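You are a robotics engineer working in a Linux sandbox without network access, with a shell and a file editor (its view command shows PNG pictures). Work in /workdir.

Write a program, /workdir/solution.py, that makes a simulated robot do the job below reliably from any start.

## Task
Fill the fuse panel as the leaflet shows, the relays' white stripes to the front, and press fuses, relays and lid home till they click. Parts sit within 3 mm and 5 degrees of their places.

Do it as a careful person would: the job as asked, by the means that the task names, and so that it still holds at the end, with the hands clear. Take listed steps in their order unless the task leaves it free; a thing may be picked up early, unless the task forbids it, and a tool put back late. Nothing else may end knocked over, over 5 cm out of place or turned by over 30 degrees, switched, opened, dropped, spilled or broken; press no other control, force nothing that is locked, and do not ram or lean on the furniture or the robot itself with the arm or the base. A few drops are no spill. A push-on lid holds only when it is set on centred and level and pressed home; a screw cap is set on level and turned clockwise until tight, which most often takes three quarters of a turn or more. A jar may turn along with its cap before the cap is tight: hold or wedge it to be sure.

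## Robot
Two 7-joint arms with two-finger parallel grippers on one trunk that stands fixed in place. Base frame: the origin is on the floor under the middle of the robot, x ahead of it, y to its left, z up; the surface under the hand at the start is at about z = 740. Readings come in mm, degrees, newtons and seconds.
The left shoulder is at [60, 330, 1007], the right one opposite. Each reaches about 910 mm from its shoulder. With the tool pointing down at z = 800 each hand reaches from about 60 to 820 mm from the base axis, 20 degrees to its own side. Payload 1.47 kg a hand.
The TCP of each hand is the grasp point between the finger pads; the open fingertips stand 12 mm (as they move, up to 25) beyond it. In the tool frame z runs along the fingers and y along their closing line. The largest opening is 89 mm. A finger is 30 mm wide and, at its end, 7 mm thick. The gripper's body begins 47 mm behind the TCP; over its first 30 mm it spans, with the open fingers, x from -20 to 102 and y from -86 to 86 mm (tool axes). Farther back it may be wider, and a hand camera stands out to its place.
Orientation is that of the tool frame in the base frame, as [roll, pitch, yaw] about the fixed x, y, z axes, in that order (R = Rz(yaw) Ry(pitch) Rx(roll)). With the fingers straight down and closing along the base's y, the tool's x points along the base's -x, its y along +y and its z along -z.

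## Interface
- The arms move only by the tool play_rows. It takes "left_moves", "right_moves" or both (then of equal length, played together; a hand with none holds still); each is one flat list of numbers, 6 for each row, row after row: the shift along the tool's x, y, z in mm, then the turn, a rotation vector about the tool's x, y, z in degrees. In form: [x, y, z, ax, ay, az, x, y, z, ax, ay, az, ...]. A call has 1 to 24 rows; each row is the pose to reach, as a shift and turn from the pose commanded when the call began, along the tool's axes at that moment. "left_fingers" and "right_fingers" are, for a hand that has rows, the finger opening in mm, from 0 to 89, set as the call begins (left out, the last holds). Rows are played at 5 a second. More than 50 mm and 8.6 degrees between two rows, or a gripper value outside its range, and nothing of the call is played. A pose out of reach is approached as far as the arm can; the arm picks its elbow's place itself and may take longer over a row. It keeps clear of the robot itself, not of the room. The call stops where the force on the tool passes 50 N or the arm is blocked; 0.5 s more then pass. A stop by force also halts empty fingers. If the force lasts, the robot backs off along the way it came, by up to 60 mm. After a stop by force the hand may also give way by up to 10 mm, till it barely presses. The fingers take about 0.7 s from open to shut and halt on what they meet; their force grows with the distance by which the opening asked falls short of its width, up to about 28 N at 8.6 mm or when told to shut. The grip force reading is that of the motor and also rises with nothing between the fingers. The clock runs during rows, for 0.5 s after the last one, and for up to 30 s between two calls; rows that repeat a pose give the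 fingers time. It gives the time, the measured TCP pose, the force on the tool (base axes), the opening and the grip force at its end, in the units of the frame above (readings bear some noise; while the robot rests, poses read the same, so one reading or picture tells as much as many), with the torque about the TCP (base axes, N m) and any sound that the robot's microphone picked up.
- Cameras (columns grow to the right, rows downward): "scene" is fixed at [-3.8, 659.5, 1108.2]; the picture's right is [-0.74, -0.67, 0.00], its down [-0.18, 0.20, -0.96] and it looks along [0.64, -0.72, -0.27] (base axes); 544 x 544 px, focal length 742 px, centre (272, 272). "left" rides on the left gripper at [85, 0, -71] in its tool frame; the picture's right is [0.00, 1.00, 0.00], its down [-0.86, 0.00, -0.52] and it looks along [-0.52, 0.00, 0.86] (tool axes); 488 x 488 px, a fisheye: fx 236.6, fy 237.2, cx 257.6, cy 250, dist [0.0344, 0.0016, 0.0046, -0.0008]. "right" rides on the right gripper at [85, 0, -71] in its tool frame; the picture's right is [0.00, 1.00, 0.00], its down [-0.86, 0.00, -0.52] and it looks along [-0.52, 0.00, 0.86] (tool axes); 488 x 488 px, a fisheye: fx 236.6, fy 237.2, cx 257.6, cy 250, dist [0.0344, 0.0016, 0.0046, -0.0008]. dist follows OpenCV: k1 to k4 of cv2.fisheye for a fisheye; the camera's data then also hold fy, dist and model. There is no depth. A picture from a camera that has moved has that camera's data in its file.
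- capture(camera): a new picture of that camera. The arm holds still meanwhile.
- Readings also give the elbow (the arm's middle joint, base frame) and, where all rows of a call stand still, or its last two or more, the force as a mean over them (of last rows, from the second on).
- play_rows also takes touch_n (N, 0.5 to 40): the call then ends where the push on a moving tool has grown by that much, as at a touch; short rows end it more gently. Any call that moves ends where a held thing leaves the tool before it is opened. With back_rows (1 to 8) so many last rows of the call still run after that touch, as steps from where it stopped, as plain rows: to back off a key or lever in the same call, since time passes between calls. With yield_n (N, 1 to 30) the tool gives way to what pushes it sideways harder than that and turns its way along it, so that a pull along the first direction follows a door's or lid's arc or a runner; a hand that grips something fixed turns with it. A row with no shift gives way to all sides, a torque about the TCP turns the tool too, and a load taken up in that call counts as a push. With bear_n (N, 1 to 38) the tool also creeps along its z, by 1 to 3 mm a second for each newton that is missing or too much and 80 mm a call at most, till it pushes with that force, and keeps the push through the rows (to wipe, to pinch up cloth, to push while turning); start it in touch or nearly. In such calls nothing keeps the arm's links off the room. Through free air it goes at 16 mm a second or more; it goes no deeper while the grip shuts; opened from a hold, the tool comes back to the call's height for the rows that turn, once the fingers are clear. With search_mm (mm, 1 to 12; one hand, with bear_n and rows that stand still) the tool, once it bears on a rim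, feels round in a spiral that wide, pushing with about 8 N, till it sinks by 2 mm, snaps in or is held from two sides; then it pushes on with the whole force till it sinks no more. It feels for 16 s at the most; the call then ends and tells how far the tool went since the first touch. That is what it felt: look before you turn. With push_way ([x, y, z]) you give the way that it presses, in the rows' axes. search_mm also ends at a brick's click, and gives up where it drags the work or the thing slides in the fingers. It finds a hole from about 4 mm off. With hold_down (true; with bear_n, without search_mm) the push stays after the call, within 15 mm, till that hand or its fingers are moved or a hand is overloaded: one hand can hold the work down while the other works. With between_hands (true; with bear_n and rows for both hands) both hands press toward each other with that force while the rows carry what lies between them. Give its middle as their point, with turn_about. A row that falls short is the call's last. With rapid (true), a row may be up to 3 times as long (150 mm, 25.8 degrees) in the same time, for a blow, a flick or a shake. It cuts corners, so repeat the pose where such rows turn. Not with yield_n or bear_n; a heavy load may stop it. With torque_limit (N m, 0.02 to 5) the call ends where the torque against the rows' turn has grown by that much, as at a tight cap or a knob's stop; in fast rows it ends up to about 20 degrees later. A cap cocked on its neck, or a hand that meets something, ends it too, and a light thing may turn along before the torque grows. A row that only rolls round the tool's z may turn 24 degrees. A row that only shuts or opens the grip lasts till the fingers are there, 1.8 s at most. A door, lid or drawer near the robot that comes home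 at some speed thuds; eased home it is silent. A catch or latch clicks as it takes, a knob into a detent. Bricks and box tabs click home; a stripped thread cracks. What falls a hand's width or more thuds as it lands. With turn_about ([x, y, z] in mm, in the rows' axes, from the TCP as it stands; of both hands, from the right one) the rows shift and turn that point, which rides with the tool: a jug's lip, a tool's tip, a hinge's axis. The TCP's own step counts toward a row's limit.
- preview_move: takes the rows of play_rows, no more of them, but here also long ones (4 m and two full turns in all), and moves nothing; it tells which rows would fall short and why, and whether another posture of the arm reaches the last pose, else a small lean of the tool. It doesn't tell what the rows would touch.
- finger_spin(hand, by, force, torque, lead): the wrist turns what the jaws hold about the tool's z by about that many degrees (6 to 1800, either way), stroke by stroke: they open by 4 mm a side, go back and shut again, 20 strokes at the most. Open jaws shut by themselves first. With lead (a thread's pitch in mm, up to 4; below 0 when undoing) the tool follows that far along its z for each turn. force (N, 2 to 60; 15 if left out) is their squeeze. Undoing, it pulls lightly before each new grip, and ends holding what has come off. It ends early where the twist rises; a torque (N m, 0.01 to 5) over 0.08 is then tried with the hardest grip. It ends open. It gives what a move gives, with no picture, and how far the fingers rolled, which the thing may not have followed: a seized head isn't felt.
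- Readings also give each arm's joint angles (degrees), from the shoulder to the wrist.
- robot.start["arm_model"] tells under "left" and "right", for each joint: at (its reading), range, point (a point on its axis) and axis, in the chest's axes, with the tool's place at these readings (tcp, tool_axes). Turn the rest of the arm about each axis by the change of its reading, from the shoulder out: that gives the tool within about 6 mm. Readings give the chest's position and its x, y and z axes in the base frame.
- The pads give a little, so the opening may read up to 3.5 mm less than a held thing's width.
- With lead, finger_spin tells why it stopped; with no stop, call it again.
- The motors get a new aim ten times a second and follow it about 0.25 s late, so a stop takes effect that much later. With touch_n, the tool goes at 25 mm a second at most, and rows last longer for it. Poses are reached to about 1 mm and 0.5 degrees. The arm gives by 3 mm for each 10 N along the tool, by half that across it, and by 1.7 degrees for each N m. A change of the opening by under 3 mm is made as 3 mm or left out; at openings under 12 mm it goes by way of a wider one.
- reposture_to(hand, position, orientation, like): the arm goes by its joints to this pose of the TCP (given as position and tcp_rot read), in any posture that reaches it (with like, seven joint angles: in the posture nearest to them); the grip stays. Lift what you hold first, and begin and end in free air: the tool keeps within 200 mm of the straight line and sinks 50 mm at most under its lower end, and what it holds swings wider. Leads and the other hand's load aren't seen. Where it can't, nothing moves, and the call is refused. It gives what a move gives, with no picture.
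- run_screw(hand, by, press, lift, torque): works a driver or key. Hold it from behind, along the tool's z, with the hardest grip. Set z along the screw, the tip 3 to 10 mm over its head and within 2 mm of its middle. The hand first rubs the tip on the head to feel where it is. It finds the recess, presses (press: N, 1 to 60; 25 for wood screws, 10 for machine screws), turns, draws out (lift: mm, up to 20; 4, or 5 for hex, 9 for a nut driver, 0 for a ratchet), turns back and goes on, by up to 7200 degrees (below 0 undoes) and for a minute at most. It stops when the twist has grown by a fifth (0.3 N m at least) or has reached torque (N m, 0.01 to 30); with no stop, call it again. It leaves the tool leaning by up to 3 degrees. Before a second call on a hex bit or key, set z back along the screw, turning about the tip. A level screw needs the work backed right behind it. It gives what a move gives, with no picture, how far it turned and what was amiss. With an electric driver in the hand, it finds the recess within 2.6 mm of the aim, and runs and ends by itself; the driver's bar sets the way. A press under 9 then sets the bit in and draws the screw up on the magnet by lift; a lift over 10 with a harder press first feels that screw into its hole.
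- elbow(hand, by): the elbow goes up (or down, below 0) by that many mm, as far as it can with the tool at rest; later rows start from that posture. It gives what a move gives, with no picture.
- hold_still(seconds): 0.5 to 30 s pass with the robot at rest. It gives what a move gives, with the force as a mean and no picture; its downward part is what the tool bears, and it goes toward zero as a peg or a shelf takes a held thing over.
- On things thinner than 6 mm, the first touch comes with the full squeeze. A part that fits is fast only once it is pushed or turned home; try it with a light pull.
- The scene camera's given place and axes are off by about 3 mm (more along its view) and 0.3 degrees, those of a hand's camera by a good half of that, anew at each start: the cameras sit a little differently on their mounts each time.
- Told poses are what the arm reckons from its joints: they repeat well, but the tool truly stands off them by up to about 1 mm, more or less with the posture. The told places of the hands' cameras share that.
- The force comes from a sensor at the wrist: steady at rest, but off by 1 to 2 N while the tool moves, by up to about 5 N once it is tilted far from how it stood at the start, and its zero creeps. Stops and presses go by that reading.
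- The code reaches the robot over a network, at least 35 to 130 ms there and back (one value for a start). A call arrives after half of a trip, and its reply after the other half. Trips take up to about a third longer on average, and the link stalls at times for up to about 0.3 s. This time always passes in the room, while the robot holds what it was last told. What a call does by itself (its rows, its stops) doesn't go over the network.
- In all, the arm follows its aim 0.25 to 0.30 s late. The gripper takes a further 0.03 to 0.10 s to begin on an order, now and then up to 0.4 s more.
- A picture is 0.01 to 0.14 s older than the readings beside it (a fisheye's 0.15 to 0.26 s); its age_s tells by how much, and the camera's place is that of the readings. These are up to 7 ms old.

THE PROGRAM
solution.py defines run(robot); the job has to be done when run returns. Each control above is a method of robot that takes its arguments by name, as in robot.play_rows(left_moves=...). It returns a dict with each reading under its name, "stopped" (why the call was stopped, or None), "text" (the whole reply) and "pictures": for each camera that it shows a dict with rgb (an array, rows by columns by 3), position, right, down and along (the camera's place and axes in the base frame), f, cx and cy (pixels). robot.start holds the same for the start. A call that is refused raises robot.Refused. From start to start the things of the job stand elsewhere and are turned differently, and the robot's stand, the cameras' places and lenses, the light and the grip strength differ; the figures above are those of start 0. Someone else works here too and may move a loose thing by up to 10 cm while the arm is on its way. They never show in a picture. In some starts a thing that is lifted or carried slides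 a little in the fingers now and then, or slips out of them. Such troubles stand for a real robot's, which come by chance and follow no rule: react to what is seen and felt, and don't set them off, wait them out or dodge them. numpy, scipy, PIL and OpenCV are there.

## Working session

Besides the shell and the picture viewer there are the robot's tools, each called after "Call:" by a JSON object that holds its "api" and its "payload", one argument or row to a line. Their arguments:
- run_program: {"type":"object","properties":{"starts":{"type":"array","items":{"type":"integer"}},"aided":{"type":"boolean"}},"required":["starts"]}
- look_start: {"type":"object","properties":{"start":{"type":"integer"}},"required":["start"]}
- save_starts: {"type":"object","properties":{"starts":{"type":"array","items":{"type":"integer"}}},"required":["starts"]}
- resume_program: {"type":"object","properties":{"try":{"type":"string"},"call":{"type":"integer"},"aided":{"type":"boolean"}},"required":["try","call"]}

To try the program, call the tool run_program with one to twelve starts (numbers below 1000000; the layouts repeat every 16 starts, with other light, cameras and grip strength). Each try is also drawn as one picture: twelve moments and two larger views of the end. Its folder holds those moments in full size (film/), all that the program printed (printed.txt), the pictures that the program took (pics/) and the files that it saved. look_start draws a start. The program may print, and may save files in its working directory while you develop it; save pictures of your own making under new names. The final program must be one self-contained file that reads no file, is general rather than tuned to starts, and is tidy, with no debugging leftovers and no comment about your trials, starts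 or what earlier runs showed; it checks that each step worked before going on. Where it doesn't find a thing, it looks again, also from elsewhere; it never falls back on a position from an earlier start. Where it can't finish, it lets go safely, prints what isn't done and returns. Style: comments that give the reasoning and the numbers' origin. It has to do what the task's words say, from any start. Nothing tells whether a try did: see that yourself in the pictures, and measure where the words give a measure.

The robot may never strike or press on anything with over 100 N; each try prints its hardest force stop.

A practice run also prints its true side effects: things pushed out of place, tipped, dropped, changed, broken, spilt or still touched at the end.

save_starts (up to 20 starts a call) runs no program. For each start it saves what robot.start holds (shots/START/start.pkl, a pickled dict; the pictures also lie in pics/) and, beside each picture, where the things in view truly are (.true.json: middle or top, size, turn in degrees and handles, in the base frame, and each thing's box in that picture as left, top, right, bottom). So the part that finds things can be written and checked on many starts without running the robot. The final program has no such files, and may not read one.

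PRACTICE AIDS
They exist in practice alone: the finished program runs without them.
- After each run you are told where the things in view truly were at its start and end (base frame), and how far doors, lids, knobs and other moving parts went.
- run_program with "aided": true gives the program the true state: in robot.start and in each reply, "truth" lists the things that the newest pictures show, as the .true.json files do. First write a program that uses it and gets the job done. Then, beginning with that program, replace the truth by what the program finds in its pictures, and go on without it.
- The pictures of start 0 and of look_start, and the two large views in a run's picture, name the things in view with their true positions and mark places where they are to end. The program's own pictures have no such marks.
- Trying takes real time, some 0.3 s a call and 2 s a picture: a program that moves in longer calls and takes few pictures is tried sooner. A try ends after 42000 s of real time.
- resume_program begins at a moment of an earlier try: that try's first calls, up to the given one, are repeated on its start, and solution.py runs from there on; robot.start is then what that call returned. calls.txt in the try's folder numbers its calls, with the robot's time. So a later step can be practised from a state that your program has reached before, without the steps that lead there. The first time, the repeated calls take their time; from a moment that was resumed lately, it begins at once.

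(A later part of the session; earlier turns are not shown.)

```bash
cd /workdir && cat src/48_grips.py src/50_hand.py
```

```text
# ------------------------------------------------------------------ grips
# Every part is taken by its ends, so that the fingers fit between its neighbours in the panel
# and the camera looks at it from behind. A grasp is the tool's pose in the part's frame.

# opening: before the grip; width: as read in the grip; floor: height of the fingers' lowest
# corner above the part's underside; seat: height of that underside above the panel when home;
# entry: the way from where the part meets the panel till it is home; hop: a little less than
# the width of its funnel; probe: the force at which a part that has found its way has given.
Grip = namedtuple("Grip", "opening width floor seat entry hop probe")
GRIPS = {"relay": Grip(45, 28.4, 4, .8, 10.7, 1.9, 16),
         "maxi": Grip(41, 29.3, 4, .6, 12, 1.6, 15),
         "blade": Grip(27, 19.1, 2, .1, 6.4, 1.3, 9),
         "lid": Grip(85, 69.9, 48, -12, 12, 2.2, 9)}
# How far a load may be off the planned grasp (spreads for search: ahead, along the closing line
# and up): as it is taken, once it has pivoted between the pads, and once it has slid too.
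TAKEN, PIVOTED, SLID = DOUBTS = ((2.5, .4, .5, .5, 1.2, .5), (1.5, .6, .7, .5, 10, .5),
                                 (2.5, .6, 4, .5, 10, .5))
SEEN = (1.5, 1.5, .3, 0, 0, 3)             # the same for a resting part, as examine tells it
LEANS = (10, 16, 22, 28, 34, 40, 46, 52)   # leaning the tool lets the arm reach farther
TIP_FROM, TIP_TO = -30, 60     # the widest leans at which camera and wrist keep off the table
# Leans: while a fuse is pivoted; that at which it would be upright as its blades reach the edge
# that turns it; and that at which it is upright once they have slid off that edge.
PIVOT_LEAN, PIVOT_EDGE, PIVOT_TO = 50, 22, 10


def end_grasp(kind, lean):
    """For an upright part. The more the fingers lean, the nearer their corner comes to it."""
    grip, axes = GRIPS[kind], tool_axes(90, lean)
    ahead = min(SHAPES[kind].depth, 28) / 4 + 8 * max(0, 1 - lean / 45)
    corner = np.array([0, -ahead, grip.floor])
    return Pose(corner - axes @ [-15, 0, finger_length(grip.width)], axes)


def relay_grasp(relay, towards, lean):
    """For a relay however it rests: the fingertips at the middle of its body."""
    axes = tool_axes(towards, lean)
    return relay.pose.inverse() * Pose(relay.middle - 21 * axes[:, 2], axes)


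def flat_grasp(fuse, towards):
    """For a fallen fuse: its cap 5 mm inside the fingers' corner, their tips 1 mm off the floor."""
    shape, axes = fuse.shape, tool_axes(towards, 0)
    cap = fuse.pose.at(UP * (shape.height - 1.5))
    corner = 10 if axes[:, 0] @ fuse.pose.R[:, 2] < -.5 else -10
    tip = finger_length(GRIPS[fuse.kind].width) + 1 - shape.depth / 2
    return fuse.pose.inverse() * Pose(cap - axes @ [corner, 0, tip], axes)


def rough_grasps(part):
    """Grasps from all round, good only for shifting a part, as (awkwardness, grasp, opening).

    Pads that meet it askew turn it square as they shut. Upright fingers may take it by
    either end of their width; leaning ones have only their lowest corner.
    """
    heights, hull = part.pose.at(part.shape.corners)[:, 2], part.hull(0)
    centre = np.append(hull.mean(0)[:2], max(heights.min() + 1, heights.max() - 14))
    in_slot = part.upright and part.kind in HOLDERS
    # Best shut along an axis that lies level: from end to end, else from face to face.
    square = heading(part.pose.R[:, np.argmin(abs(part.pose.R[2]) + [0, .3, .6])]) + 90
    for angle in range(0, 360, 90 if in_slot else 15):
        towards = square + angle
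        span = np.ptp(hull @ level(towards + 90))
        for lean, back in ((0, 3), (0, 15), (0, 27), (20, 3), (40, 3)):
            axes = tool_axes(towards, lean)
            tool = Pose(centre - back * level(towards) - axes @ [-15, 0, finger_length(span)], axes)
            awkwardness = (abs(wrap(angle, 90)) + abs(wrap(angle, 180)) / 6 + lean / 2) / 5 + (back != 15)
            yield awkwardness, part.pose.inverse() * tool, span + 8

# ------------------------------------------------------------------ the hands

# From arm_model: the last wrist joint is 247 mm behind the TCP, the one before it 76 mm
# beside that, and the stretched arm spans 649 mm. The rest is kept for the elbow.
WRIST_BACK, WRIST_ASIDE, ARM_SPAN = 247.0, 76.0, 632.0
SHOULDER_OVER = 125.0                      # joint 1 stays under 100 unless the upper arm has flipped
CRUISE_Z = CLEAR_Z + 50                    # a relay's pins hang 42 mm below the TCP


def fingertips(opening):
    """The corners of the fingers' ends, in the tool frame."""
    return np.array([(x, side * (opening / 2 + y), finger_length(opening))
                     for x in (-15, 15) for side in (-1, 1) for y in (0, 7)])


def gripper_points(opening):
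    """Points all over the gripper, in the tool frame, with a few mm to spare."""
    tip, half = finger_length(opening), opening / 2
    fingers = [(x, side * (half + y), tip - z) for x in range(-15, 16, 5) for side in (-1, 1)
               for y, z in ((2, 0), (9, 0), (10, 14), (18, 20), (26, 40), (42, 60))]
    body = [(x, y, z) for x, half_width, z in ((-25, 60, -47), (30, 60, -47), (70, 28, -45), (108, 28, -45),
                                               (118, 28, -80), (-45, 50, -90), (-50, 40, -130))
            for y in np.linspace(-half_width, half_width, 5)]
    return np.array(fingers + body)


class Hand:
    def __init__(self, robot, name):
        self.robot, self.name = robot, name
        self.side = 1 if name == "left" else -1
        self.shoulder = np.array([60.0, 330.0 * self.side, 1007.0])
        self.rest = Pose([420, self.side * 570, 1000], tool_axes(self.side * 35, 10))
        self.mount = np.zeros(6)         # its camera's error, see calibrate
        self.table = self.panel = None   # the table's colour and the panel's pose, as it sees them
        self.empty = None                # a plan of the empty panel's top
        self.load = None                 # the part that it holds, posed in the tool frame
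        self.least_width = 0             # with the fingers nearer than this, the load is gone
        self.lost_at = None              # where a load slipped out
        self.clicked = False             # whether a fit was heard to snap
        self.tare = np.zeros(3)          # the force that it read in free air before a push
        self.read(robot.start)

    def read(self, reply):
        def value(key):
            return np.array(reply[f"{self.name}_{key}"], float)
        axes = Rotation.from_euler("xyz", value("tcp_rot"), degrees=True).as_matrix()
        self.pose = Pose(value("position"), axes)
        self.force, self.joints = value("wrist_force"), value("joint angles")
        self.width = float(value("width"))
        self.stopped, self.text = reply["stopped"], reply["text"]
        self.clicked |= "snap" in self.text

    def call(self, control, **arguments):
        try:
            self.read(getattr(self.robot, control)(**arguments))
        except self.robot.Refused as refusal:
            raise Trouble(f"the robot refused: {refusal}") from refusal

    def split(self, pose):
        """An orientation as a tilt (rotation vector) and the camera's heading before it.

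        Also gives the heading from the shoulder to the wrist: with the camera on that
        side, joint 7 is in the middle of its range.
        """
        fingers = pose.R[:, 2]
        tilt = unit(np.cross(-UP, fingers)) * np.degrees(np.arccos(np.clip(-fingers[2], -1, 1)))
        outward = heading(pose.p - WRIST_BACK * fingers - self.shoulder)
        return tilt, outward + wrap(heading(turn(-tilt) @ pose.R[:, 0]) - outward), outward

    def reaches(self, pose, least=150, slack=0):
        """Whether the arm gets there, with room in joint 7, clear of leaflet and parked hand.

        least is the span to which the arm may fold; under 260 its elbow has to swing aside.
        """
        fingers = pose.R[:, 2]
        wrist = pose.p - WRIST_BACK * fingers - self.shoulder
        lengthwise = wrist @ fingers
        span = np.hypot(lengthwise, np.linalg.norm(wrist - lengthwise * fingers) - WRIST_ASIDE)
        _, camera, outward = self.split(pose)
        # A lean across the arm rolls joint 5, and joint 7 has to make up for it.
        off = abs(camera - outward)
        roll = max(off, off + 1.15 * lean_of(pose.R) * np.sin(np.radians(off)))
        nose = pose.at([120, 0, -60])            # the camera's far end
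        beside, behind, _ = self.panel.inverse().at(nose) if self.panel else np.zeros(3)
        return (least < span < ARM_SPAN + slack and off < 130 and roll < 150
                and self.side * pose.p[1] > -330 - slack
                and (behind < LEAFLET_BEHIND + .7 * (nose[2] - TABLE_Z) or abs(beside) > LEAFLET_HALF))

    def path(self, goal, step):
        """Poses on a straight line to the goal, turning the way joint 7 allows."""
        tilt, camera, outward = self.split(self.pose)
        wound = outward + self.side * self.joints[6]
        camera = wound + wrap(camera - wound)
        new_tilt, new_camera, _ = self.split(goal)
        angle = np.hypot(np.linalg.norm(new_tilt - tilt), new_camera - camera)
        count = int(max(np.linalg.norm(goal.p - self.pose.p) / step, angle / 7.5)) + 1
        return [Pose(self.pose.p + share * (goal.p - self.pose.p),
                     turn(tilt + share * (new_tilt - tilt))
                     @ tool_axes(camera + share * (new_camera - camera), 0))
                for share in np.arange(1, count + 1) / count]

    def play(self, poses, fingers=None, **options):
        """One call. Rows count from the commanded pose, which in free air is the read one."""
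        steps = [self.pose.inverse() * pose for pose in poses]
        options[self.name + "_moves"] = [float(number) for step in steps
                                         for number in (*step.p, *turn_vector(step.R))]
        if fingers is not None:
            options[self.name + "_fingers"] = float(fingers)
        self.call("play_rows", **options)
        if self.load and self.width < self.least_width:
            self.lost_at, self.load = self.pose.at(self.load.middle), None
            raise Trouble("it slipped out of the fingers")

    def move(self, goal, fingers=None, step=40.0, **options):
        """Go to a pose through free air and come to rest there."""
        may_unwind = goal.p[2] > CRUISE_Z - 5
        for _ in range(5):
            poses = self.path(goal, step)
            self.play((poses + poses[-1:])[:24], fingers, **options)
            if self.stopped:
                trouble = Trouble(f"the {self.name} hand was stopped: {self.stopped}")
                if self.load:
                    self.grip(0)                 # tells whether the load is still there
                raise trouble
            if may_unwind and abs(self.joints[0]) > SHOULDER_OVER and self.pose.p[2] > CRUISE_Z - 5:
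                self.unwind()
                may_unwind = False
            off = self.pose.inverse() * goal
            if np.linalg.norm(off.p) < 2 and np.linalg.norm(turn_vector(off.R)) < 1:
                return
        raise Trouble(f"the {self.name} hand does not get to {goal.p.round()}")

    def raised(self, pose):
        """The pose, lifted so far that gripper and load pass over everything on the table."""
        height = CRUISE_Z + (35 if self.load and self.load.kind == "lid" else 0)
        return pose.moved(UP * max(0, height - pose.p[2]))

    def rise(self):
        if self.raised(self.pose).p[2] > self.pose.p[2] + 8:
            self.move(self.raised(self.pose), step=15)

    def travel(self, goal, fingers=None):
        """Up, across and down to a pose; down gently, for something may have fallen there."""
        self.rise()
        self.move(self.raised(goal), fingers, step=30 if self.load else 40)
        if self.pose.p[2] > goal.p[2] + 2:
            self.move(goal, step=5, touch_n=10)

    def feel_down(self, depth, step, force):
        """Lower the tool, but stop at a touch; tells whether there was one."""
        count, start = int(np.ceil(depth / step)), self.pose
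        self.play([start.moved(-UP * depth * (row + 1) / count) for row in range(count)], touch_n=force)
        return bool(self.stopped)

    def grip(self, opening):
        self.play([self.pose] * 4, opening)

    def unwind(self):
        """The arm may go on with its wrist or its shoulder flipped over: set that right."""
        if (abs(self.joints[[0, 2, 4]]) < [SHOULDER_OVER, 75, 75]).all() and self.joints[5] > 5:
            return
        # Out at its own side the arm has most room for it. If refused even there, it goes on as it is.
        for start in (self.pose.moved(UP * max(0, 930 - self.pose.p[2])), self.rest):
            self.play(self.path(start, 30)[:24])
            place = [520.0, float(np.clip(self.pose.p[1], -400, 400)), 950.0]
            outward = heading(place - self.shoulder)
            angles = Rotation.from_matrix(tool_axes(outward, 10)).as_euler("xyz", degrees=True)
            with suppress(Trouble):
                return self.call("reposture_to", hand=self.name, position=place, orientation=angles.tolist(),
                                 like=[float(-self.side * outward), 20, 0, 110, 0, 45, 0])

    def park(self):
        """Out of the other hand's way, and clear of the work."""
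        if np.linalg.norm(self.pose.p - self.rest.p) > 10:
            self.travel(self.rest)
            self.unwind()
            self.travel(self.rest)

    def picture(self):
        # A picture is 0.2 s old, and the arm still creeps by half a mm after a move.
        self.call("hold_still", seconds=.5)
        data = self.robot.capture(camera=self.name)["pictures"][self.name]
        picture = Picture(data, self.pose, self.width, self.mount)
        picture.hand = self
        table = relate_to_table(picture, self.table)
        self.table = table if self.table is None else self.table
        if self.empty is not None:
            discount_panel(picture, self.panel, self.empty)
        return picture

    def view(self, target, height, aside=0, beyond=0, swing=0, lean=16):
        """A pose with the camera so far above a target, to its left and beyond it; or None.

        The fingers hide what lies more than 27 degrees behind the tool's axis, so where the
        arm needs a greater lean to get there, the camera looks from the near side.
        """
        towards = heading(target - self.shoulder) + swing
        leans = sorted(range(0, 57, 4), key=lambda angle: abs(angle - lean))
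        for least, further, tried in product((260, 150), (0, 35, 70), leans):    # for what is near the shoulder
            axes = tool_axes(towards, tried)
            ahead = min(beyond + further, height * np.tan(np.radians(20 - tried)))
            pose = Pose(target + spin(towards) @ [ahead, aside, height] - axes @ CAMERA, axes)
            pose = pose.moved(UP * max(0, CLEAR_Z + 32 - pose.p[2]))
            if self.reaches(pose, least):
                return pose
        return None

    def calibrate(self, close, far):
        """Find the camera mount's error and the panel's pose; tells whether that worked.

        The panel has to lie alike in all the close pictures. And the fingers have to show
        where they are, for a load is centred between them.
        """
        seen = [(picture, fit_panel(picture, self.panel)) for picture in close]
        seen = [(picture, picture.pose.inverse() * pose) for picture, pose in seen if pose]
        if len(seen) < 3:
            return False
        column = np.median([picture.finger_column() for picture in close + far])

        def misfit(x):
            # Weights: a mount is good to 3 mm and 0.25 degrees, a told pose to 0.5 and 0.15.
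            errors = [x[:3] / 3, x[3:6] / .25]
            for picture, local in seen:
                picture.remount(x[:6])
                pose = picture.pose * local
                fingers = picture.project(picture.tool.at([15, 0, finger_length(0) - 3.5]))
                errors += [(pose.p - [x[6], x[7], PANEL_Z]) / .5,
                           turn_vector(pose.R @ spin(-x[8])) / .15, [(fingers[0] - column) / .3]]
            return np.concatenate(errors)

        x = least_squares(misfit, [0] * 6 + [*self.panel.p[:2], self.panel.yaw], loss="soft_l1").x
        self.mount, self.panel = x[:6], Pose([x[6], x[7], PANEL_Z], spin(x[8]))
        for picture in close + far:
            picture.remount(self.mount)
        self.empty = np.median([panel_top(picture, self.panel)[0] for picture in close], 0)
        for picture in far:
            discount_panel(picture, self.panel, self.empty)
        return True
```

```bash
cd /workdir && sed -n 1,330p src/60_job.py
```

```text
# ------------------------------------------------------------------ the job

# Where to try next after a miss, in a part's hops: most often it is off to the back
# or front, because one camera tells a held part's distance least well.
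HOPS = ((0, 0), (0, 1), (0, -1), (1, 0), (-1, 0), (0, 2), (0, -2), (1, 1), (-1, -1), (1, -1), (-1, 1))
PUSH_N = 42.0        # fits take up to about 35 N, and a call stops at 50
STIFFNESS = 1.15     # N/mm, of the arm against a downward push


class Job:
    def __init__(self, robot):
        self.hands = [Hand(robot, "right"), Hand(robot, "left")]
        self.panel = None
        self.overview = []       # pictures of the whole workplace
        self.seated = []         # the parts that are home
        self.failed = []         # the fingertips' places in attempts to take the part in work
        self.lead = None         # where the part in work was last seen or let go

    def only(self, hand):
        """Make room for one hand."""
        for other in self.hands:
            if other is not hand:
                other.park()
        return hand

    # ---- looking

    def look(self, hand, view, fingers=0):
        hand.travel(view, fingers)
        picture = hand.picture()
        for part in self.seated:
            picture.hide(part.hull(2))
        return picture

    def survey(self, number):
        """Picture the workplace: at first from high up, then from lower and from other places."""
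        self.overview = []
        for hand in self.hands:
            self.only(hand)
            if number == 0:
                spots = [(610, -450), (610, -150)] if hand.side < 0 else [(610, 250), (610, 50)]
            else:
                across = (-560, -380, -200) if hand.side < 0 else (330, 150, -30)
                spots = [(x, y + 45 * (number - 1)) for x, way in ((360, 1), (520, -1), (720, 1)) for y in across[::way]]
            views = [hand.view(np.array([*spot, TABLE_Z]), 250 if number else 330) for spot in spots]
            self.overview += [self.look(hand, view) for view in views if view]

    def prepare(self):
        """Find the panel, and let each hand learn its camera's mount on it."""
        for number in range(3):
            self.survey(number)
            score, self.panel = max(map(search_panel, self.overview), key=lambda found: found[0])
            if score > .35 and all(self.calibrate(hand) for hand in self.hands[::-1]):
                return
        raise Trouble("the panel is nowhere to be seen")

    def calibrate(self, hand):
        self.only(hand).panel = self.panel
        views = [hand.view(self.panel.p, 185, swing=swing, lean=lean)
                 for swing, lean in ((-45, 16), (0, 38), (0, 4), (45, 16))]
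        far = [picture for picture in self.overview if picture.hand is hand]
        done = hand.calibrate([self.look(hand, view) for view in views if view], far)
        self.panel = hand.panel
        return done

    def find(self, kind, colour):
        """Look closely at each likely place; when none is left, survey anew and ask for less."""
        for number in range(4):
            if number:
                self.survey(number)
            places = [] if self.lead is None else [self.lead]
            if number or not places:
                places += [place for _, place in sightings(self.overview, kind, colour, self.panel, number > 0)]
            best, least = None, .5 - .12 * number
            for sure, part in (found for place in places for found in self.inspect(kind, colour, place)):
                # What could not be taken time and again is perhaps something else: it has to wait.
                if sure > least and self.tries(part) < number + (10 if sure > .9 else 2):
                    best, least = part, sure
                if least > .7:
                    break
            if best:
                self.lead = best.middle
                return best
        raise NotFound("it is nowhere to be seen")

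    def tries(self, part):
        """How often the fingers went for this place in vain."""
        return sum(np.linalg.norm((tips.mean(0) - part.middle)[:2]) < 30 for tips in self.failed)

    def inspect(self, kind, colour, place):
        """Yield what parts of this sort lie at or near a place, each seen from several sides."""
        height, size = (230, 560) if kind == "lid" else (180, 320)
        hands = [hand for hand in self.hands if hand.view(place, height)]
        if not hands:
            return
        hand = self.only(min(hands, key=lambda hand: np.linalg.norm(place - hand.shoulder)))
        wide = self.look(hand, hand.view(place, height))
        spots = sightings([wide], kind, colour, self.panel, True, (Pose(place, spin(-90)), size, size))
        spots.sort(key=lambda spot: np.linalg.norm(spot[1] - place) / 300 - spot[0])
        for _, spot in spots[:2]:
            # A top may glare and a side be lettered, so look at it from two sides too.
            above, low = hand.view(spot, height), height - 15
            beside = hand.view(spot, low, 80 * hand.side) or hand.view(spot, low, -80 * hand.side)
            near = np.linalg.norm((spot - hand.shoulder)[:2]) < 560
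            lengthwise = hand.view(spot, low, beyond=70, lean=0) if near else hand.view(spot, low, beyond=-90)
            if above and beside:
                first = wide if np.linalg.norm((spot - place)[:2]) < 50 else self.look(hand, above)
                pictures = [first] + [self.look(hand, view) for view in (beside, lengthwise) if view]
                yield examine(pictures, kind, colour, spot, self.panel)

    # ---- handling

    def feasible(self, hand, pose):
        return hand.reaches(pose) and hand.reaches(hand.raised(pose))

    def solids(self):
        return self.seated + fixtures(self.panel)

    def hindrance(self, part, grasp, opening):
        """10 for each point of the gripper in the panel or what it holds, 5 for each like attempt that failed."""
        tool = part.pose * grasp
        points, tips = tool.at(gripper_points(opening)), tool.at(fingertips(opening))
        return (10 * sum(solid.contains(points).sum() for solid in self.solids())
                + 5 * sum(np.linalg.norm(tips[:, None] - earlier, axis=-1).min(1).max() < 9
                          for earlier in self.failed))

    def can_take(self, hand, part, grasp):
        return self.feasible(hand, part.pose * grasp) and self.hindrance(part, grasp, GRIPS[part.kind].opening) < 10

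    def pick(self, hand, part, grasp, rough_opening=None):
        """Take a part. It may have been moved meanwhile, so go in gently and look once more."""
        grip = GRIPS[part.kind]
        opening = rough_opening or grip.opening
        again = self.tries(part) > 0
        self.failed.append((part.pose * grasp).at(fingertips(opening)))
        self.only(hand).travel(hand.raised(part.pose * grasp), opening)
        for _ in range(3):
            goal = part.pose * grasp
            if hand.feel_down(hand.pose.p[2] - goal.p[2] - 3, 5, 4):
                raise Trouble("the fingers met something on the way down")
            sight = np.linspace(part.middle, hand.pose.at(CAMERA), 40)[1:]
            if any(solid.contains(sight).any() for solid in self.solids()):
                break
            picture = hand.picture()
            pose, scores = search(part.shape, [picture], part.colour, part.pose, SEEN)
            # White turns grey in the hand's shade, so it shows by its edges alone.
            faded = part.colour in HUES and colour_share(part, [picture], part.colour) < .1
            if WEIGHTS @ scores < .75 or faded:
                if again:                        # it was found here anew, so it merely shows badly
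                    break
                raise Trouble("it is no longer where it was seen")
            part.pose = refine(part.shape, [picture], pose, part.pose, SEEN)
            off = goal.inverse() * (part.pose * grasp)
            if abs(off.p[0]) < 2 and abs(off.p[1]) < 1.5 and abs(turn_vector(off.R)).max() < 4:
                break
            hand.move(hand.pose.moved(UP * 35), step=15)
            hand.move((part.pose * grasp).moved(UP * 38))
        if part.kind in HOLDERS and not part.upright:
            # A fallen fuse is so thin that the fingers have to feel for its floor.
            hand.feel_down(8, 1.5, 3)
            hand.play([hand.pose.moved(UP * 1.2)] * 2)
        else:
            hand.play([hand.pose.moved(-UP * (hand.pose.p[2] - goal.p[2]))] * 2)
        for picture in self.overview:
            picture.hide(part.hull(5))
        hand.grip(0)
        if hand.width < 2.5 if rough_opening else abs(hand.width - grip.width) > 2.5:
            raise Trouble(f"the fingers shut to {hand.width:.1f} mm")
        hand.least_width, self.failed = 2 if rough_opening else grip.width - 5, []
        # The pads centre the part between them and square it up.
        held = hand.pose.inverse() * part.pose
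        planned = grasp.inverse()
        hand.load = part.placed(held.at(part.shape.middle) * [1, 0, 1], planned.R)
        hand.play([hand.pose.moved(UP * rise) for rise in (2, 5, 9, 14, 20, 28)])

    def measure(self, hand, doubt):
        """See how the load sits in the fingers now: it can slide and pivot between the pads.

        One camera tells distance and pitch poorly, so the grasp tells those as long as that fits.
        """
        load, picture = hand.load, hand.picture()
        expected, axes = hand.pose * load.pose, spin(hand.pose.yaw)
        colour = load.colour if load.colour in HUES else "shaded"
        for spread in DOUBTS[DOUBTS.index(doubt):]:
            pose, scores = search(load.shape, [picture], colour, expected, spread, axes)
            if WEIGHTS @ scores > (.8 if spread is SLID else 1.5):       # a good fit scores 2 to 3
                load.pose = hand.pose.inverse() * refine(load.shape, [picture], pose, expected, spread, axes)
                return

    def put_down(self, hand, spot, axes):
        """Set the load down on the table with the tool's axes as given, and let go."""
        load = hand.load
        goal = Pose([*(spot[:2] - (axes @ load.middle)[:2]), 0], axes)
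        lowest = goal.at(np.vstack([load.hull(0), fingertips(hand.width)]))[:, 2].min()
        hand.travel(goal.moved(UP * (TABLE_Z + 40 - lowest)))
        start = hand.pose.p[2]
        touched = hand.feel_down(30, 5, 4) or hand.feel_down(33, 1.4, 3)
        if not touched or start - hand.pose.p[2] < 22:       # it may have slid down by 18 mm
            raise Trouble("the table is not where it should be set down")
        self.lead = hand.pose.at(load.middle)
        self.let_go(hand)

    def let_go(self, hand):
        opening, hand.load = max(GRIPS[hand.load.kind].opening, hand.width + 7), None
        hand.grip(opening)
        hand.rise()

    def free_spot(self, near, pictures, choices):
        """The nearest spot on the table and a choice, for which all poses are feasible and clear.

        choices(spot) yields (choice, [(hand, tool pose, opening), ...]).
        """
        spots = [np.array([x, y, TABLE_Z]) for x in range(430, 640, 35) for y in range(-540, 330, 35)]
        room = grid(70, 70, 10).reshape(-1, 3) + 12 * UP
        best = None
        for spot in sorted(spots, key=lambda spot: np.linalg.norm(spot - near)):
            if blocked(room + spot, pictures):
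                continue
            for choice, poses in choices(spot):
                if all(self.feasible(hand, pose) for hand, pose, _ in poses):
                    count = sum(blocked(pose.at(gripper_points(opening)), pictures) for _, pose, opening in poses)
                    if count == 0:
                        return spot, choice
                    if best is None or count < best[0]:
                        best = count, spot, choice
        if best is None or best[0] > 8:
            raise Trouble("there is no free place on the table to turn it")
        return best[1:]

    def set_aside(self, hand, near, pictures):
        """Set the load down in the open. A fuse is tilted so that it settles on its flat side."""
        if hand.load.kind in HOLDERS:
            tilts = [tool_axes(0, lean) @ turn([roll, 0, 0])
                     for lean, roll in ((0, 0), (20, 0), (45, 0), (0, 30), (0, -30))]
            tilt = max(tilts, key=lambda axes: abs(axes[2] @ hand.load.pose.R[:, 1]))
        else:
            tilt = tool_axes(0, np.clip(lean_of(hand.pose.R), 0, 55))

        def choices(spot):
            axes = spin(heading(spot - hand.shoulder)) @ tilt
            yield axes, [(hand, Pose(spot + 30 * UP, axes), hand.width + 12)]

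        self.put_down(hand, *self.free_spot(near, pictures, choices))

    def look_round(self, hand, part):
        """New pictures of the table in front of a hand, to tell where there is room."""
        middle = np.clip(part.middle[1], -350, 120)
        views = [hand.view(np.array([530, middle + y, TABLE_Z]), 300, lean=4) for y in (-130, 130)]
        return [self.look(self.only(hand), view) for view in views if view]

    # ---- seating

    def home(self, kind, x, y, panel):
        return panel * Pose([x, y, GRIPS[kind].seat])

    def porch(self, hand, socket):
        """A pose in front of the panel, where the load shows against bare table."""
        load, options = hand.load, []
        for x in (0, -60, 60, -120, 120):
            for y in (-150, -200):
                pose = hand.raised(self.panel * Pose([socket[0] + x, y, 0]) * load.pose.inverse())
                eye, corners = pose.at(CAMERA), pose.at(load.hull(6))
                behind = eye + (corners - eye) * (TABLE_Z + 15 - eye[2]) / (corners[:, 2:] - eye[2])
                options.append((not hand.reaches(pose), blocked(behind, self.overview), len(options), pose))
        return min(options)[-1]

    def press(self, hand, goal, start, entry, probe=PUSH_N):
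        """Lower the tool from above a goal till something clicks, or holds out against it.

        The arm gives sideways under a push, which would pivot a part in the fingers, so each
        step makes up for that. What hasn't given way at the probing force is pushed no further.
        Gives the height of the first touch, and whether the thing went in.
        """
        hand.move(goal.moved(UP * start), step=10)
        hand.clicked, hand.tare = False, hand.force
        floor = PANEL_Z + .5 - goal.at(fingertips(hand.width))[:, 2].min()
        touch, anchor, yielded, last = None, None, np.zeros(2), 0
        for _ in range(60):
            force, off = hand.force - hand.tare, hand.pose.p - goal.p
            touch = off[2] if touch is None and force[2] > 1.8 else touch
            anchor = off if anchor is None and force[2] > 8 else anchor
            inside = touch is not None and (off[2] < touch - .6 or off[2] < entry - 6)
            # The click comes 3 mm before home; with the tool much lower, the grip is only sliding.
            if (hand.clicked or hand.stopped or force[2] > (PUSH_N if inside else probe)
                    or off[2] < max(floor, min(touch or 0, 6) - 5.5)):
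                break
            if touch is None:
                sideways = np.clip(-.6 * off[:2], -.6, .6) * (off[2] > entry + 2)
            else:
                # Yield to the funnel, then hold that place; and foresee what the next step needs.
                sideways = .27 * force[:2] + (0 if anchor is None else .7 * (anchor - off)[:2])
                sideways += (yielded + sideways) * np.clip(force[2] - last, 0, 2) / max(force[2], 5)
                yielded += sideways
            last = force[2]
            hand.play([hand.pose.moved([*sideways, -2.5 if touch is None and off[2] > entry + 5 else -1.7])])
        if not hand.stopped:                     # take the push off the way it came on
            hand.play([hand.pose.moved([*-.8 * yielded, .85 * force[2] / STIFFNESS])] * 2)
        for _ in range(3):
            force = hand.force - hand.tare
            if force[2] < 2.5:
                break
            hand.play([hand.pose.moved([*.27 * force[:2], .7 * force[2] / STIFFNESS])])
        return touch, inside

    def resists(self, hand):
        """Whether the load holds out against a pull of 3 N."""
        hand.play([hand.pose.moved(UP * ((hand.force - hand.tare)[2] + 3.5) / STIFFNESS)] * 2)
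        pull = -(hand.force - hand.tare)[2]
        hand.play([hand.pose.moved(-UP * max(pull, 0) / STIFFNESS)] * 2)
        return pull > 1.3

    def seat(self, hand, x, y, doubt):
        """Bring the load to its socket, feel for the way in, and press it home."""
        load, grip = hand.load, GRIPS[hand.load.kind]
        for presses in (4, 7, len(HOPS), len(HOPS)):
            hand.travel(self.porch(hand, (x, y)))
            self.measure(hand, doubt)
            home = self.home(load.kind, x, y, hand.panel)
            hover = (home * load.pose.inverse()).moved(UP * (grip.entry + 14))
            if not (-8 < lean_of(hover.R) < 60 and hand.reaches(hover, slack=12)):
                raise Trouble("it has turned in the fingers")
            hand.travel(hover)
            # Seen from here, socket and load share the errors of the arm and of the camera.
            seen = load.kind != "lid" and fit_panel(hand.picture(), hand.panel)
            if seen:
                home = Pose(self.home(load.kind, x, y, seen).p, home.R)
            hops, start, doubt = list(HOPS), grip.entry + 11, PIVOTED
            for number in range(presses):
```

```bash
cd /workdir && sed -n 331,600p src/60_job.py; cat dev/main.py dev/guard.py dev/stress_lid.py; cat mk.sh
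```

```text
                goal = home * Pose([*np.multiply(hops.pop(0), grip.hop), 0]) * load.pose.inverse()
                touch, inside = self.press(hand, goal, start, grip.entry, grip.probe)
                # A fuse that isn't in would fall over when it is let go.
                if hand.clicked or inside and (load.kind not in HOLDERS or self.resists(hand)):
                    self.lead = home.at(load.shape.middle)
                    self.let_go(hand)
                    if not hand.clicked:
                        self.push_home(hand, load.kind, x, y)
                    self.seated.append(Part(load.kind, load.colour, home))
                    return
                hand.play([hand.pose.moved(UP * (goal.p[2] + start - hand.pose.p[2]))] * 2)
                # A miss tells the load's height, and with that its distance from the camera.
                error, start = (-6 if touch is None else touch) - grip.entry, grip.entry + 5
                if inside or abs(error) > 5:     # it has moved in the fingers: look again
                    doubt = SLID
                    break
                if abs(error) > 1.2 and load.kind != "lid":
                    sight = load.pose.p - CAMERA
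                    load.pose = load.pose.moved(sight * error / -(hand.pose.R @ sight)[2])
                    hops = hops if number else list(HOPS)
        raise Trouble("it does not find its way in")

    def push_home(self, holder, kind, x, y):
        """The grip gave way before the click: push on the part's top with the shut fingers."""
        def goal(hand, lean):
            # Their lowest corner is ahead of a narrow top, so the far one clears the relays.
            top = self.home(kind, x, y, hand.panel).at([0, 0, 64 if kind == "lid" else SHAPES[kind].height])
            axes = tool_axes(self.panel.yaw + 90, lean)
            return Pose(top - axes @ [-14 if kind == "relay" else -8, 0, finger_length(0)], axes)

        hand, lean = min(((hand, lean) for hand in self.hands for lean in (2, 6) + LEANS
                          if self.feasible(hand, goal(hand, lean))),
                         key=lambda option: option[1] + 12 * (option[0] is not holder))
        start = GRIPS[kind].entry + 6
        self.only(hand).travel(goal(hand, lean).moved(UP * start), 0)
        for _ in range(2):
            self.press(hand, goal(hand, lean), start, 3)
            if hand.clicked:
                return hand.rise()
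        raise Trouble("it does not click home")

    # ---- one part, from wherever it is to its place

    def cheapest(self, options):
        options = list(options)
        return min(options, key=lambda option: option[0])[1:] if options else None

    def in_the_way(self, part, grasp, opening):
        """How many points of the gripper beside the panel lie where the pictures show no table."""
        points = (part.pose * grasp).at(gripper_points(opening))
        return blocked(points[(abs(self.panel.inverse().at(points)[:, :2]) > [108, 59]).any(1)], part.pictures)

    def direct_grasps(self, part, x, y):
        """Grasps of an upright part that also do for seating it, as (cost, hand, part, grasp)."""
        home = self.home(part.kind, x, y, self.panel)
        for hand in self.hands:
            for angle in (0,) if part.kind == "relay" else (0, 180):
                same = part.placed(part.middle, part.pose.R @ spin(angle))
                for lean in LEANS:
                    grasp = end_grasp(part.kind, lean)
                    if self.feasible(hand, home * grasp) and self.can_take(hand, same, grasp):
                        _, camera, outward = hand.split(same.pose * grasp)
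                        cost = lean + abs(camera - outward) / 20 + np.linalg.norm(same.middle - hand.shoulder) / 50
                        yield cost, hand, same, grasp
                        break

    def install(self, kind, colour, x, y):
        self.lead, self.failed = None, []
        for _ in range(20):
            try:
                part = self.find(kind, colour)
                direct = (part.upright or kind == "lid") and self.cheapest(self.direct_grasps(part, x, y))
                if direct:
                    hand, part, grasp = direct
                    self.pick(hand, part, grasp)
                elif kind == "lid":
                    self.failed = []
                    raise Trouble("no hand can take it to its place")
                elif kind == "relay" and not part.askew:
                    self.right_relay(part, x, y)
                    continue
                elif not part.flat:
                    self.free_up(part)
                    continue
                else:
                    hand = self.raise_fuse(part, x, y)
                    if hand is None:
                        continue
                self.seat(hand, x, y, TAKEN if direct else PIVOTED)
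                hand.unwind()
                return
            except NotFound:
                raise
            except Trouble as trouble:
                print(f"{colour} {kind}: {trouble}")
                self.recover()
        raise Trouble("too many attempts went wrong")

    def free_up(self, part):
        """Bring a part into the open, when it lies too close to something or too far for its proper grasp."""
        best = self.cheapest(
            (3 * self.hindrance(part, grasp, opening) + self.in_the_way(part, grasp, opening) + awkwardness
             + np.linalg.norm(part.middle - hand.shoulder) / 200, hand, grasp, opening)
            for awkwardness, grasp, opening in rough_grasps(part)
            for hand in self.hands if self.feasible(hand, part.pose * grasp))
        if not best:
            raise NotFound("no hand reaches it")
        hand, grasp, opening = best
        pictures = self.look_round(hand, part)
        self.pick(hand, part, grasp, opening)
        self.set_aside(hand, part.middle, pictures)
        hand.unwind()

    def right_relay(self, relay, x, y):
        """One step towards a relay that stands with its stripe to the front."""
        opening, sideways = GRIPS["relay"].opening, relay.pose.R[2, 2] ** 2 < .5
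        across = heading(relay.pose.R[:, 2 if sideways else 1])
        grasps = [(hand, relay_grasp(relay, across + angle, lean), angle, lean)
                  for hand in self.hands for angle in (0, 90, 180, 270) for lean in (TIP_FROM, 5, 15, 25, 35)]
        # Pins between the pads would spoil the grip.
        grasps = [(hand, grasp, angle, lean) for hand, grasp, angle, lean in grasps
                  if not (sideways and angle % 180) and self.can_take(hand, relay, grasp)]
        if not any(lean > 0 for *_, lean in grasps):
            return self.free_up(relay)
        nearest = min((option[0] for option in grasps), key=lambda hand: np.linalg.norm(relay.middle - hand.shoulder))
        relay.pictures = relay.pictures + self.look_round(nearest, relay)

        def cost(hand, grasp, angle, lean):
            return 5 * self.in_the_way(relay, grasp, opening) + abs(lean) / 3 + 5 * (hand is not nearest)

        tipping = [option for option in grasps if option[3] == TIP_FROM and relay.pose.R[2, 2] < .5
                   and not (sideways and option[2]) and not self.in_the_way(relay, option[1], opening)]
        hand, grasp, angle, lean = min(tipping or [option for option in grasps if option[3] > 0],
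                                       key=lambda option: cost(*option))

        def choices(spot):
            outward = heading(spot - hand.shoulder)
            for swing in (0, 30, -30, 60, -60) + (() if tipping else (90, -90, 120, -120)):
                axes = tool_axes(outward + swing, TIP_TO if tipping else lean)
                turned = axes @ grasp.R.T
                after = relay.placed(spot + UP * (24.6 if turned[2, 2] > .5 else 13.7), turned)
                poses = [(hand, after.pose * grasp, opening)]
                if turned[2, 2] < .5 and not tipping:
                    towards = heading(turned[:, 2]) if sideways else outward + swing
                    poses.append((hand, after.pose * relay_grasp(after, towards, TIP_FROM), opening))
                elif not tipping and not any(self.direct_grasps(after, x, y)):
                    continue
                yield axes, poses

        spot, axes = self.free_spot(relay.middle, relay.pictures, choices)
        self.pick(hand, relay, grasp)
        self.put_down(hand, spot, axes)
        hand.unwind()

    def raise_fuse(self, fuse, x, y):
        """Take a lying fuse and pivot it upright in the fingers; gives the hand, if it got so far.

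        No lean of the tool turns it by a full quarter with the fingers clear of the panel. So
        its blades are drawn over the back edge of a seated relay, and it turns between the pads.
        """
        towards = heading(fuse.pose.R[:, 2])
        socket = self.home(fuse.kind, x, y, self.panel)
        able = [hand for hand in self.hands if self.feasible(hand, socket * end_grasp(fuse.kind, PIVOT_TO))]
        grasp = flat_grasp(fuse, towards)
        takers = [hand for hand in able if self.can_take(hand, fuse, grasp)]
        if not takers:
            self.shift_fuse(fuse, able)
            return None
        hand = min(takers, key=lambda hand: np.linalg.norm(fuse.middle - hand.shoulder))
        self.pick(hand, fuse, grasp)

        shape, axes = fuse.shape, tool_axes(self.panel.yaw + 90, PIVOT_LEAN)
        cap = hand.load.pose.at(UP * (shape.height - 1.5))
        length = shape.height + shape.pins - 1.2
        relay = SHAPES["relay"]
        edge = self.home("relay", *LEAFLET[1][2:], hand.panel) * Pose([0, relay.depth / 2, relay.height])
        before, after = np.radians([90 - PIVOT_LEAN, PIVOT_LEAN - PIVOT_EDGE])
        low = length * np.cos(before) - 5
        way = [(length * np.sin(before) + 4, low), (2, low + .15 * length),
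               (-length * np.sin(after) - 3, length * np.cos(after) - .5)]
        poses = [Pose(edge.at([0, back, up]) - axes @ cap, axes) for back, up in way]
        hand.travel(poses[0])
        for pose in poses[1:]:
            hand.move(pose, step=3)
        hand.rise()
        upright = end_grasp(fuse.kind, PIVOT_TO).R.T
        hand.load.pose = Pose(cap - upright @ (UP * (shape.height - 1.5)), upright)
        return hand

    def shift_fuse(self, fuse, able):
        """Lay a fallen fuse down anew, so that one of these hands can take it from its cap's side."""
        across = heading(fuse.pose.R[:, 2])
        grasps = [(hand, flat_grasp(fuse, across + angle)) for hand in self.hands for angle in (0, 180)]
        grasps = [(hand, grasp) for hand, grasp in grasps if self.can_take(hand, fuse, grasp)]
        if not grasps:
            return self.free_up(fuse)
        hand, grasp = min(grasps, key=lambda option: np.linalg.norm(fuse.middle - option[0].shoulder))
        opening = GRIPS[fuse.kind].opening

        def choices(spot):
            for towards in range(-120, 121, 30):
                after = fuse.placed(spot + UP * fuse.shape.depth / 2, spin(towards + 90) @ LYING)
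                pose = after.pose * grasp
                for taker in able:
                    yield pose.R, [(hand, pose, opening), (taker, after.pose * flat_grasp(after, towards), opening)]

        spot, axes = self.free_spot(fuse.middle, self.look_round(hand, fuse), choices)
        self.pick(hand, fuse, grasp)
        self.put_down(hand, spot, axes)
        hand.unwind()

    def recover(self):
        """After a trouble: no load in the hands, and the fingers clear of everything."""
        for hand in self.hands:
            for attempt in range(4):
                try:
                    if hand.load and attempt < 3:
                        self.set_aside(hand, hand.pose.p - [60 * attempt, 0, 0], self.overview)
                    if hand.lost_at is not None:
                        self.lead, hand.lost_at = np.append(hand.lost_at[:2], TABLE_Z + 20), None
                    elif hand.load or hand.pose.p[2] < CRUISE_Z - 20 and hand.width > 5:
                        hand.load = None
                        hand.grip(min(hand.width + 8, 89))
                    hand.park()
                    break
                except Trouble as trouble:
                    print(f"While clearing the {hand.name} hand: {trouble}")


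def run(robot):
    job = Job(robot)
    steps = LEAFLET + [("lid", "black", 0, 0)]
    try:
        job.prepare()
        while steps:
            job.install(*steps[0])
            steps.pop(0)
    except Trouble as trouble:
        print(f"Stopped: {trouble}. Not fitted:", ", ".join(f"{colour} {kind}" for kind, colour, *_ in steps))
    job.recover()


# ---- dev tracing
import sys, os, traceback
_LOG=[]; _G={}
_print=print
def _say(*a):
    r=_G.get('r')
    with open('trace.txt','a') as f: _print('[%d %.0fs]'%(r.n,r.last['time_s']) if r else '',*a,file=f)
def print(*a): _say('>>>',*a)
def _truth(kind,colour,near):
    r=_G['r']
    T=[t for t in (r.truth or []) if (t['name'].startswith(colour+' '+kind) if kind!='lid' else 'lid' in t['name'])]
    return min(T,key=lambda t:np.linalg.norm(np.array(t['centre'])-near)) if T else None
def _cmp(part,pose=None):
    pose=pose or part.pose; sh=part.shape
    c=pose.at(UP*((sh.height-sh.pins)/2 if part.kind!='lid' else 32)); t=_truth(part.kind,part.colour,c)
    return 'at %s yaw %.0f tilt %.0f'%(fm(c),pose.yaw,np.degrees(np.arccos(np.clip(pose.R[2,2],-1,1))))+(' | err %s yaw %s tilt %s'%(fm(c-t['centre']),t['yaw'],t['tilt']) if t else '')
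def _wrap(owner,name,after=None,before=None):
    f=owner[name] if isinstance(owner,dict) else getattr(owner,name)
    def g(*a,**k):
        if before: before(*a,**k)
        o=f(*a,**k)
        if after: after(o,*a,**k)
        return o
    if isinstance(owner,dict): owner[name]=g
    else: setattr(owner,name,g)
def _pic(p,h):
    r=_G['r']; _G['T']=r.truth; p.k=_G['k']=_G.get('k',-1)+1
    tag='>'.join([f.name for f in traceback.extract_stack() if f.name in ('survey','prepare','inspect','pick','measure','seat','look_round','raise_fuse','verify','press_home')][-2:])
    e=dump(p,tag,hand=h.name,width=h.width,q=h.joints,truth=r.truth,mount=h.mount.copy(),table=h.table,call=r.n,step=_G.get('step'),load=h.load and (h.load.pose.p,h.load.pose.R),panel=h.panel and (h.panel.p,h.panel.R))
    e['rgb']=cv2.imencode('.png',e['rgb'])[1].tobytes()
    with open('P.pkl','ab') as f: pickle.dump(e,f)
def _search(o,shape,pictures,colour,guess,*a,**k):
    _G.setdefault('sc',[]).append('%.1f'%(WEIGHTS@o[1]))
    with open('S.pkl','ab') as f: pickle.dump((_G['k'],'search',(guess.p,guess.R),(o[0].p,o[0].R),float(WEIGHTS@o[1])),f)
def _refine(o,shape,pictures,pose,prior,*a,**k):
    with open('S.pkl','ab') as f: pickle.dump((_G['k'],'refine',(prior.p,prior.R),(o.p,o.R),0),f)
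def _sc(): s=_G.get('sc',[]); _G['sc']=[]; return '('+' '.join(s if len(s)<4 else sorted(s)[:-3:-1])+')'
def _install(job,*step): _G['step']=step; _say('=====',*step)
def _measure0(job,h,d): _G['was']=h.load.pose
def _measure(o,job,h,d):
    w,n=_G['was'],h.load.pose; tip=-UP*h.load.shape.pins
    _say('measure #%d'%_G['k'],_sc(),'tip moved',fm(n.at(tip)-w.at(tip)),'turn',fm(turn_vector(n.R@w.R.T)),_cmp(h.load,h.pose*n))
def _press0(job,h,goal,*a): _G['trace']=[]; _G['goal']=goal; _G['f0']=None
def _play(o,h,poses,*a,**k):
    if 'trace' in _G:
        if _G['f0'] is None: _G['f0']=h.force
        _G['trace'].append((h.pose.p-_G['goal'].p,h.force-_G['f0']))
    x=extra(h); st=[l for l in h.text.split('\n') if l.startswith('stops so far')]
    if st and st[0].split('hardest')[-1]!=_G.get('stops') and 'hardest' in st[0]: _G['stops']=st[0].split('hardest')[-1]; _say('   #',st[0][:150],[f.name for f in traceback.extract_stack()][-7:-2])
    if x and 'as much as was asked' not in x and not ('snap' in x and 'trace' in _G): _say('   !',h.name,x,'at',fm(h.pose.p,0),'lean %.0f head %.0f'%(lean_of(h.pose.R),h.pose.yaw),'q',fm(h.joints,0),'elbow',fm(_G['r'].last[h.name+'_elbow'],0))
def _press(o,job,h,goal,*a):
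    T=_G.pop('trace'); i=[k for k,t in enumerate(T) if t[1][2]>1.8]; i=i[0] if i else len(T)-1
    _say('press','CLICK' if h.clicked else 'in' if o[1] else 'miss','xy',fm(T[i][0][:2]),'|',' '.join('%.1f/%.0f'%(p[2],F[2]) for p,F in T[i:i+5]+T[i+6:-2:3]+[max(T,key=lambda t:t[1][2])]),'side %.1f'%max(np.hypot(*F[:2]) for p,F in T),'drift %.1f'%max(np.hypot(*(p-T[i][0])[:2]) for p,F in T[i:]),_st(goal.p))
def _st(near):
    t=_truth(*_G['step'][:2],near); return 'true %s t%s'%(fm(t['centre'],0),t['tilt']) if t else ''
_wrap(Hand,'picture',_pic); _wrap(Hand,'play',_play); _wrap(globals(),'search',_search); _wrap(globals(),'refine',_refine)
_wrap(Hand,'calibrate',lambda o,h,*a:_say('calib',o,h.name,fm(h.mount,2),fm(h.panel.p),'%.2f'%h.panel.yaw))
_wrap(globals(),'examine',lambda o,ps,k,c,spot,pn:_say('examine',[p.k for p in ps],fm(spot[:2],0),_sc(),'sure %.2f'%o[0],_cmp(o[1])))
_wrap(Job,'resists',lambda o,job,h:_say('  resists',o))
_wrap(Job,'push_home',None,lambda *a:_say('push_home'))
_wrap(Job,'survey',None,lambda job,n:_say('survey',n))
_wrap(Job,'install',None,_install); _wrap(Job,'measure',_measure,_measure0); _wrap(Job,'press',_press,_press0)
_wrap(Job,'pick',lambda o,job,h,part,g,*a:_say('picked #%d'%_G['k'],h.name,'lean %.0f'%lean_of(h.pose.R),'head %.0f'%h.pose.yaw,_sc(),'w',h.width,_cmp(part),'q',fm(h.joints,0)))
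_wrap(Job,'put_down',lambda o,job,h,spot,axes:_say('put down',fm(spot[:2],0),'lean %.0f'%lean_of(axes),'head %.0f'%heading(axes[:,0]),'q',fm(h.joints,0)))
def _fp(o,p,pose):
    if _G.get('step') and traceback.extract_stack()[-3].name=='seat': _say('  panel #%d'%_G['k'],o and (fm(o.at([*_G['step'][2:],0])-pose.at([*_G['step'][2:],0])),round(o.yaw-pose.yaw,2)))
_wrap(globals(),'fit_panel',_fp)
_rec=Job.recover
def _recover(job):
    for h in job.hands:
        if h.lost_at is not None: _say('  lost at',fm(h.lost_at,0),h.name,extra(h))
    _rec(job)
Job.recover=_recover
_run=run
def run(robot):
    _G['r']=Guard(robot,4000,3300); t0=time.time()
    try: _run(_G['r'])
    except BaseException: _say(traceback.format_exc()[-700:]); raise
    finally: _say('end real %.0f'%(time.time()-t0),'pictures',_G.get('k'),'step',_G.get('step'))
SKIP=[]
_inst=Job.install
def _install2(job,*step):
    if step[:2] in SKIP or step[0] in SKIP: return
    _inst(job,*step)
Job.install=_install2
_call=Hand.call
def _call2(h,control,**k):
    try: _call(h,control,**k)
    except Trouble as t: _say('   refused',control,h.name,str(t)[-50:],'at',fm(h.pose.p,0),'q',fm(h.joints,0)); raise
Hand.call=_call2
_wrap(Job,'free_up',None,lambda job,part:_say('free_up'))
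_wrap(Job,'shift_fuse',None,lambda job,*a:_say('shift_fuse'))

# ---- development harness
import pickle, time
np.set_printoptions(precision=2,suppress=True,linewidth=200)
class Guard:
    def __init__(s,robot,calls=2500,seconds=2400):
        s._r=robot; s.start=robot.start; s.Refused=robot.Refused; s.n=0; s.calls=calls; s.end=time.time()+seconds; s.truth=robot.start.get('truth'); s.last=robot.start
    def __getattr__(s,k):
        f=getattr(s._r,k)
        def g(**kw):
            s.n+=1
            if s.n>s.calls or time.time()>s.end: raise SystemExit('budget spent')
            o=f(**kw)
            if 'truth' in o: s.truth=o['truth']
            if 'time_s' in o: s.last=o
            return o
        return g
def dump(pic,tag,**kw):
    return dict(tag=tag,rgb=pic.rgb.astype(np.uint8),f=pic.focal[0],fy=pic.focal[1],cx=pic.centre[0],cy=pic.centre[1],dist=pic.dist,position=pic.told.p,right=pic.told.R[:,0],down=pic.told.R[:,1],along=pic.told.R[:,2],tool=(pic.tool.p,pic.tool.R),**kw)
def fm(v,d=1): return ' '.join(('%%.%df'%d)%x for x in np.ravel(v))
def extra(h): return '; '.join(l for l in h.text.split('\n') if not l.startswith(('stops so far','left_','right_','chest','time_s','left joints','right joints')))[:200]
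class Rec:
    def __init__(s,robot,*hands): s.D=[]; s.r=robot; s.h=hands
    def shot(s,h,tag):
        p=h.picture(); s.D.append(dump(p,tag,hand=h.name,width=h.width,q=h.joints,truth=s.r.truth))
        pickle.dump(dict(D=s.D,mount={h.name:h.mount for h in s.h}),open('D.pkl','wb')); return p
    def tr(s,name):
        return [(t['centre'],t['yaw'],t.get('tilt')) for t in s.r.truth if t['name']==name]

SKIP+=['blade']
_rng=np.random.default_rng(); _DROP={'n':0}
_seat=Job.seat
def _seat2(job,hand,x,y,doubt):
    if _G['step'][0]=='lid' and _DROP['n']<4:
        _DROP['n']+=1; load=hand.load; u=_rng.random()
        porch=job.porch(hand,(x,y)); hover=(job.home(load.kind,x,y,hand.panel)*load.pose.inverse()).moved(UP*(GRIPS[load.kind].entry+14))
        top=hand.raised(hover); hand.travel(porch)
        if u<.8: how='approach'; goal=Pose(porch.p+_rng.uniform(.3,1)*(top.p-porch.p),porch.R)
        else: how='hover'; goal=hover
        hand.travel(goal)
        hand.lost_at=hand.pose.at(load.middle); hand.load=None
        hand.grip(hand.width+5); hand.play([hand.pose.moved(UP*z) for z in (10,20,30,30)]); hand.grip(0)
        raise Trouble('DROP '+how)
    return _seat(job,hand,x,y,doubt)
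Job.seat=_seat2
_inst3=Job.install
def _install3(job,*step):
    r=_G['r']; r.calls=r.n+(150 if step[0]=='lid' else 600)
    _inst3(job,*step)
Job.install=_install3
#!/bin/bash
# usage: mk.sh dev/file.py  -> solution.py = src + guard + file
cat src/*.py dev/guard.py "$1" > solution.py
```

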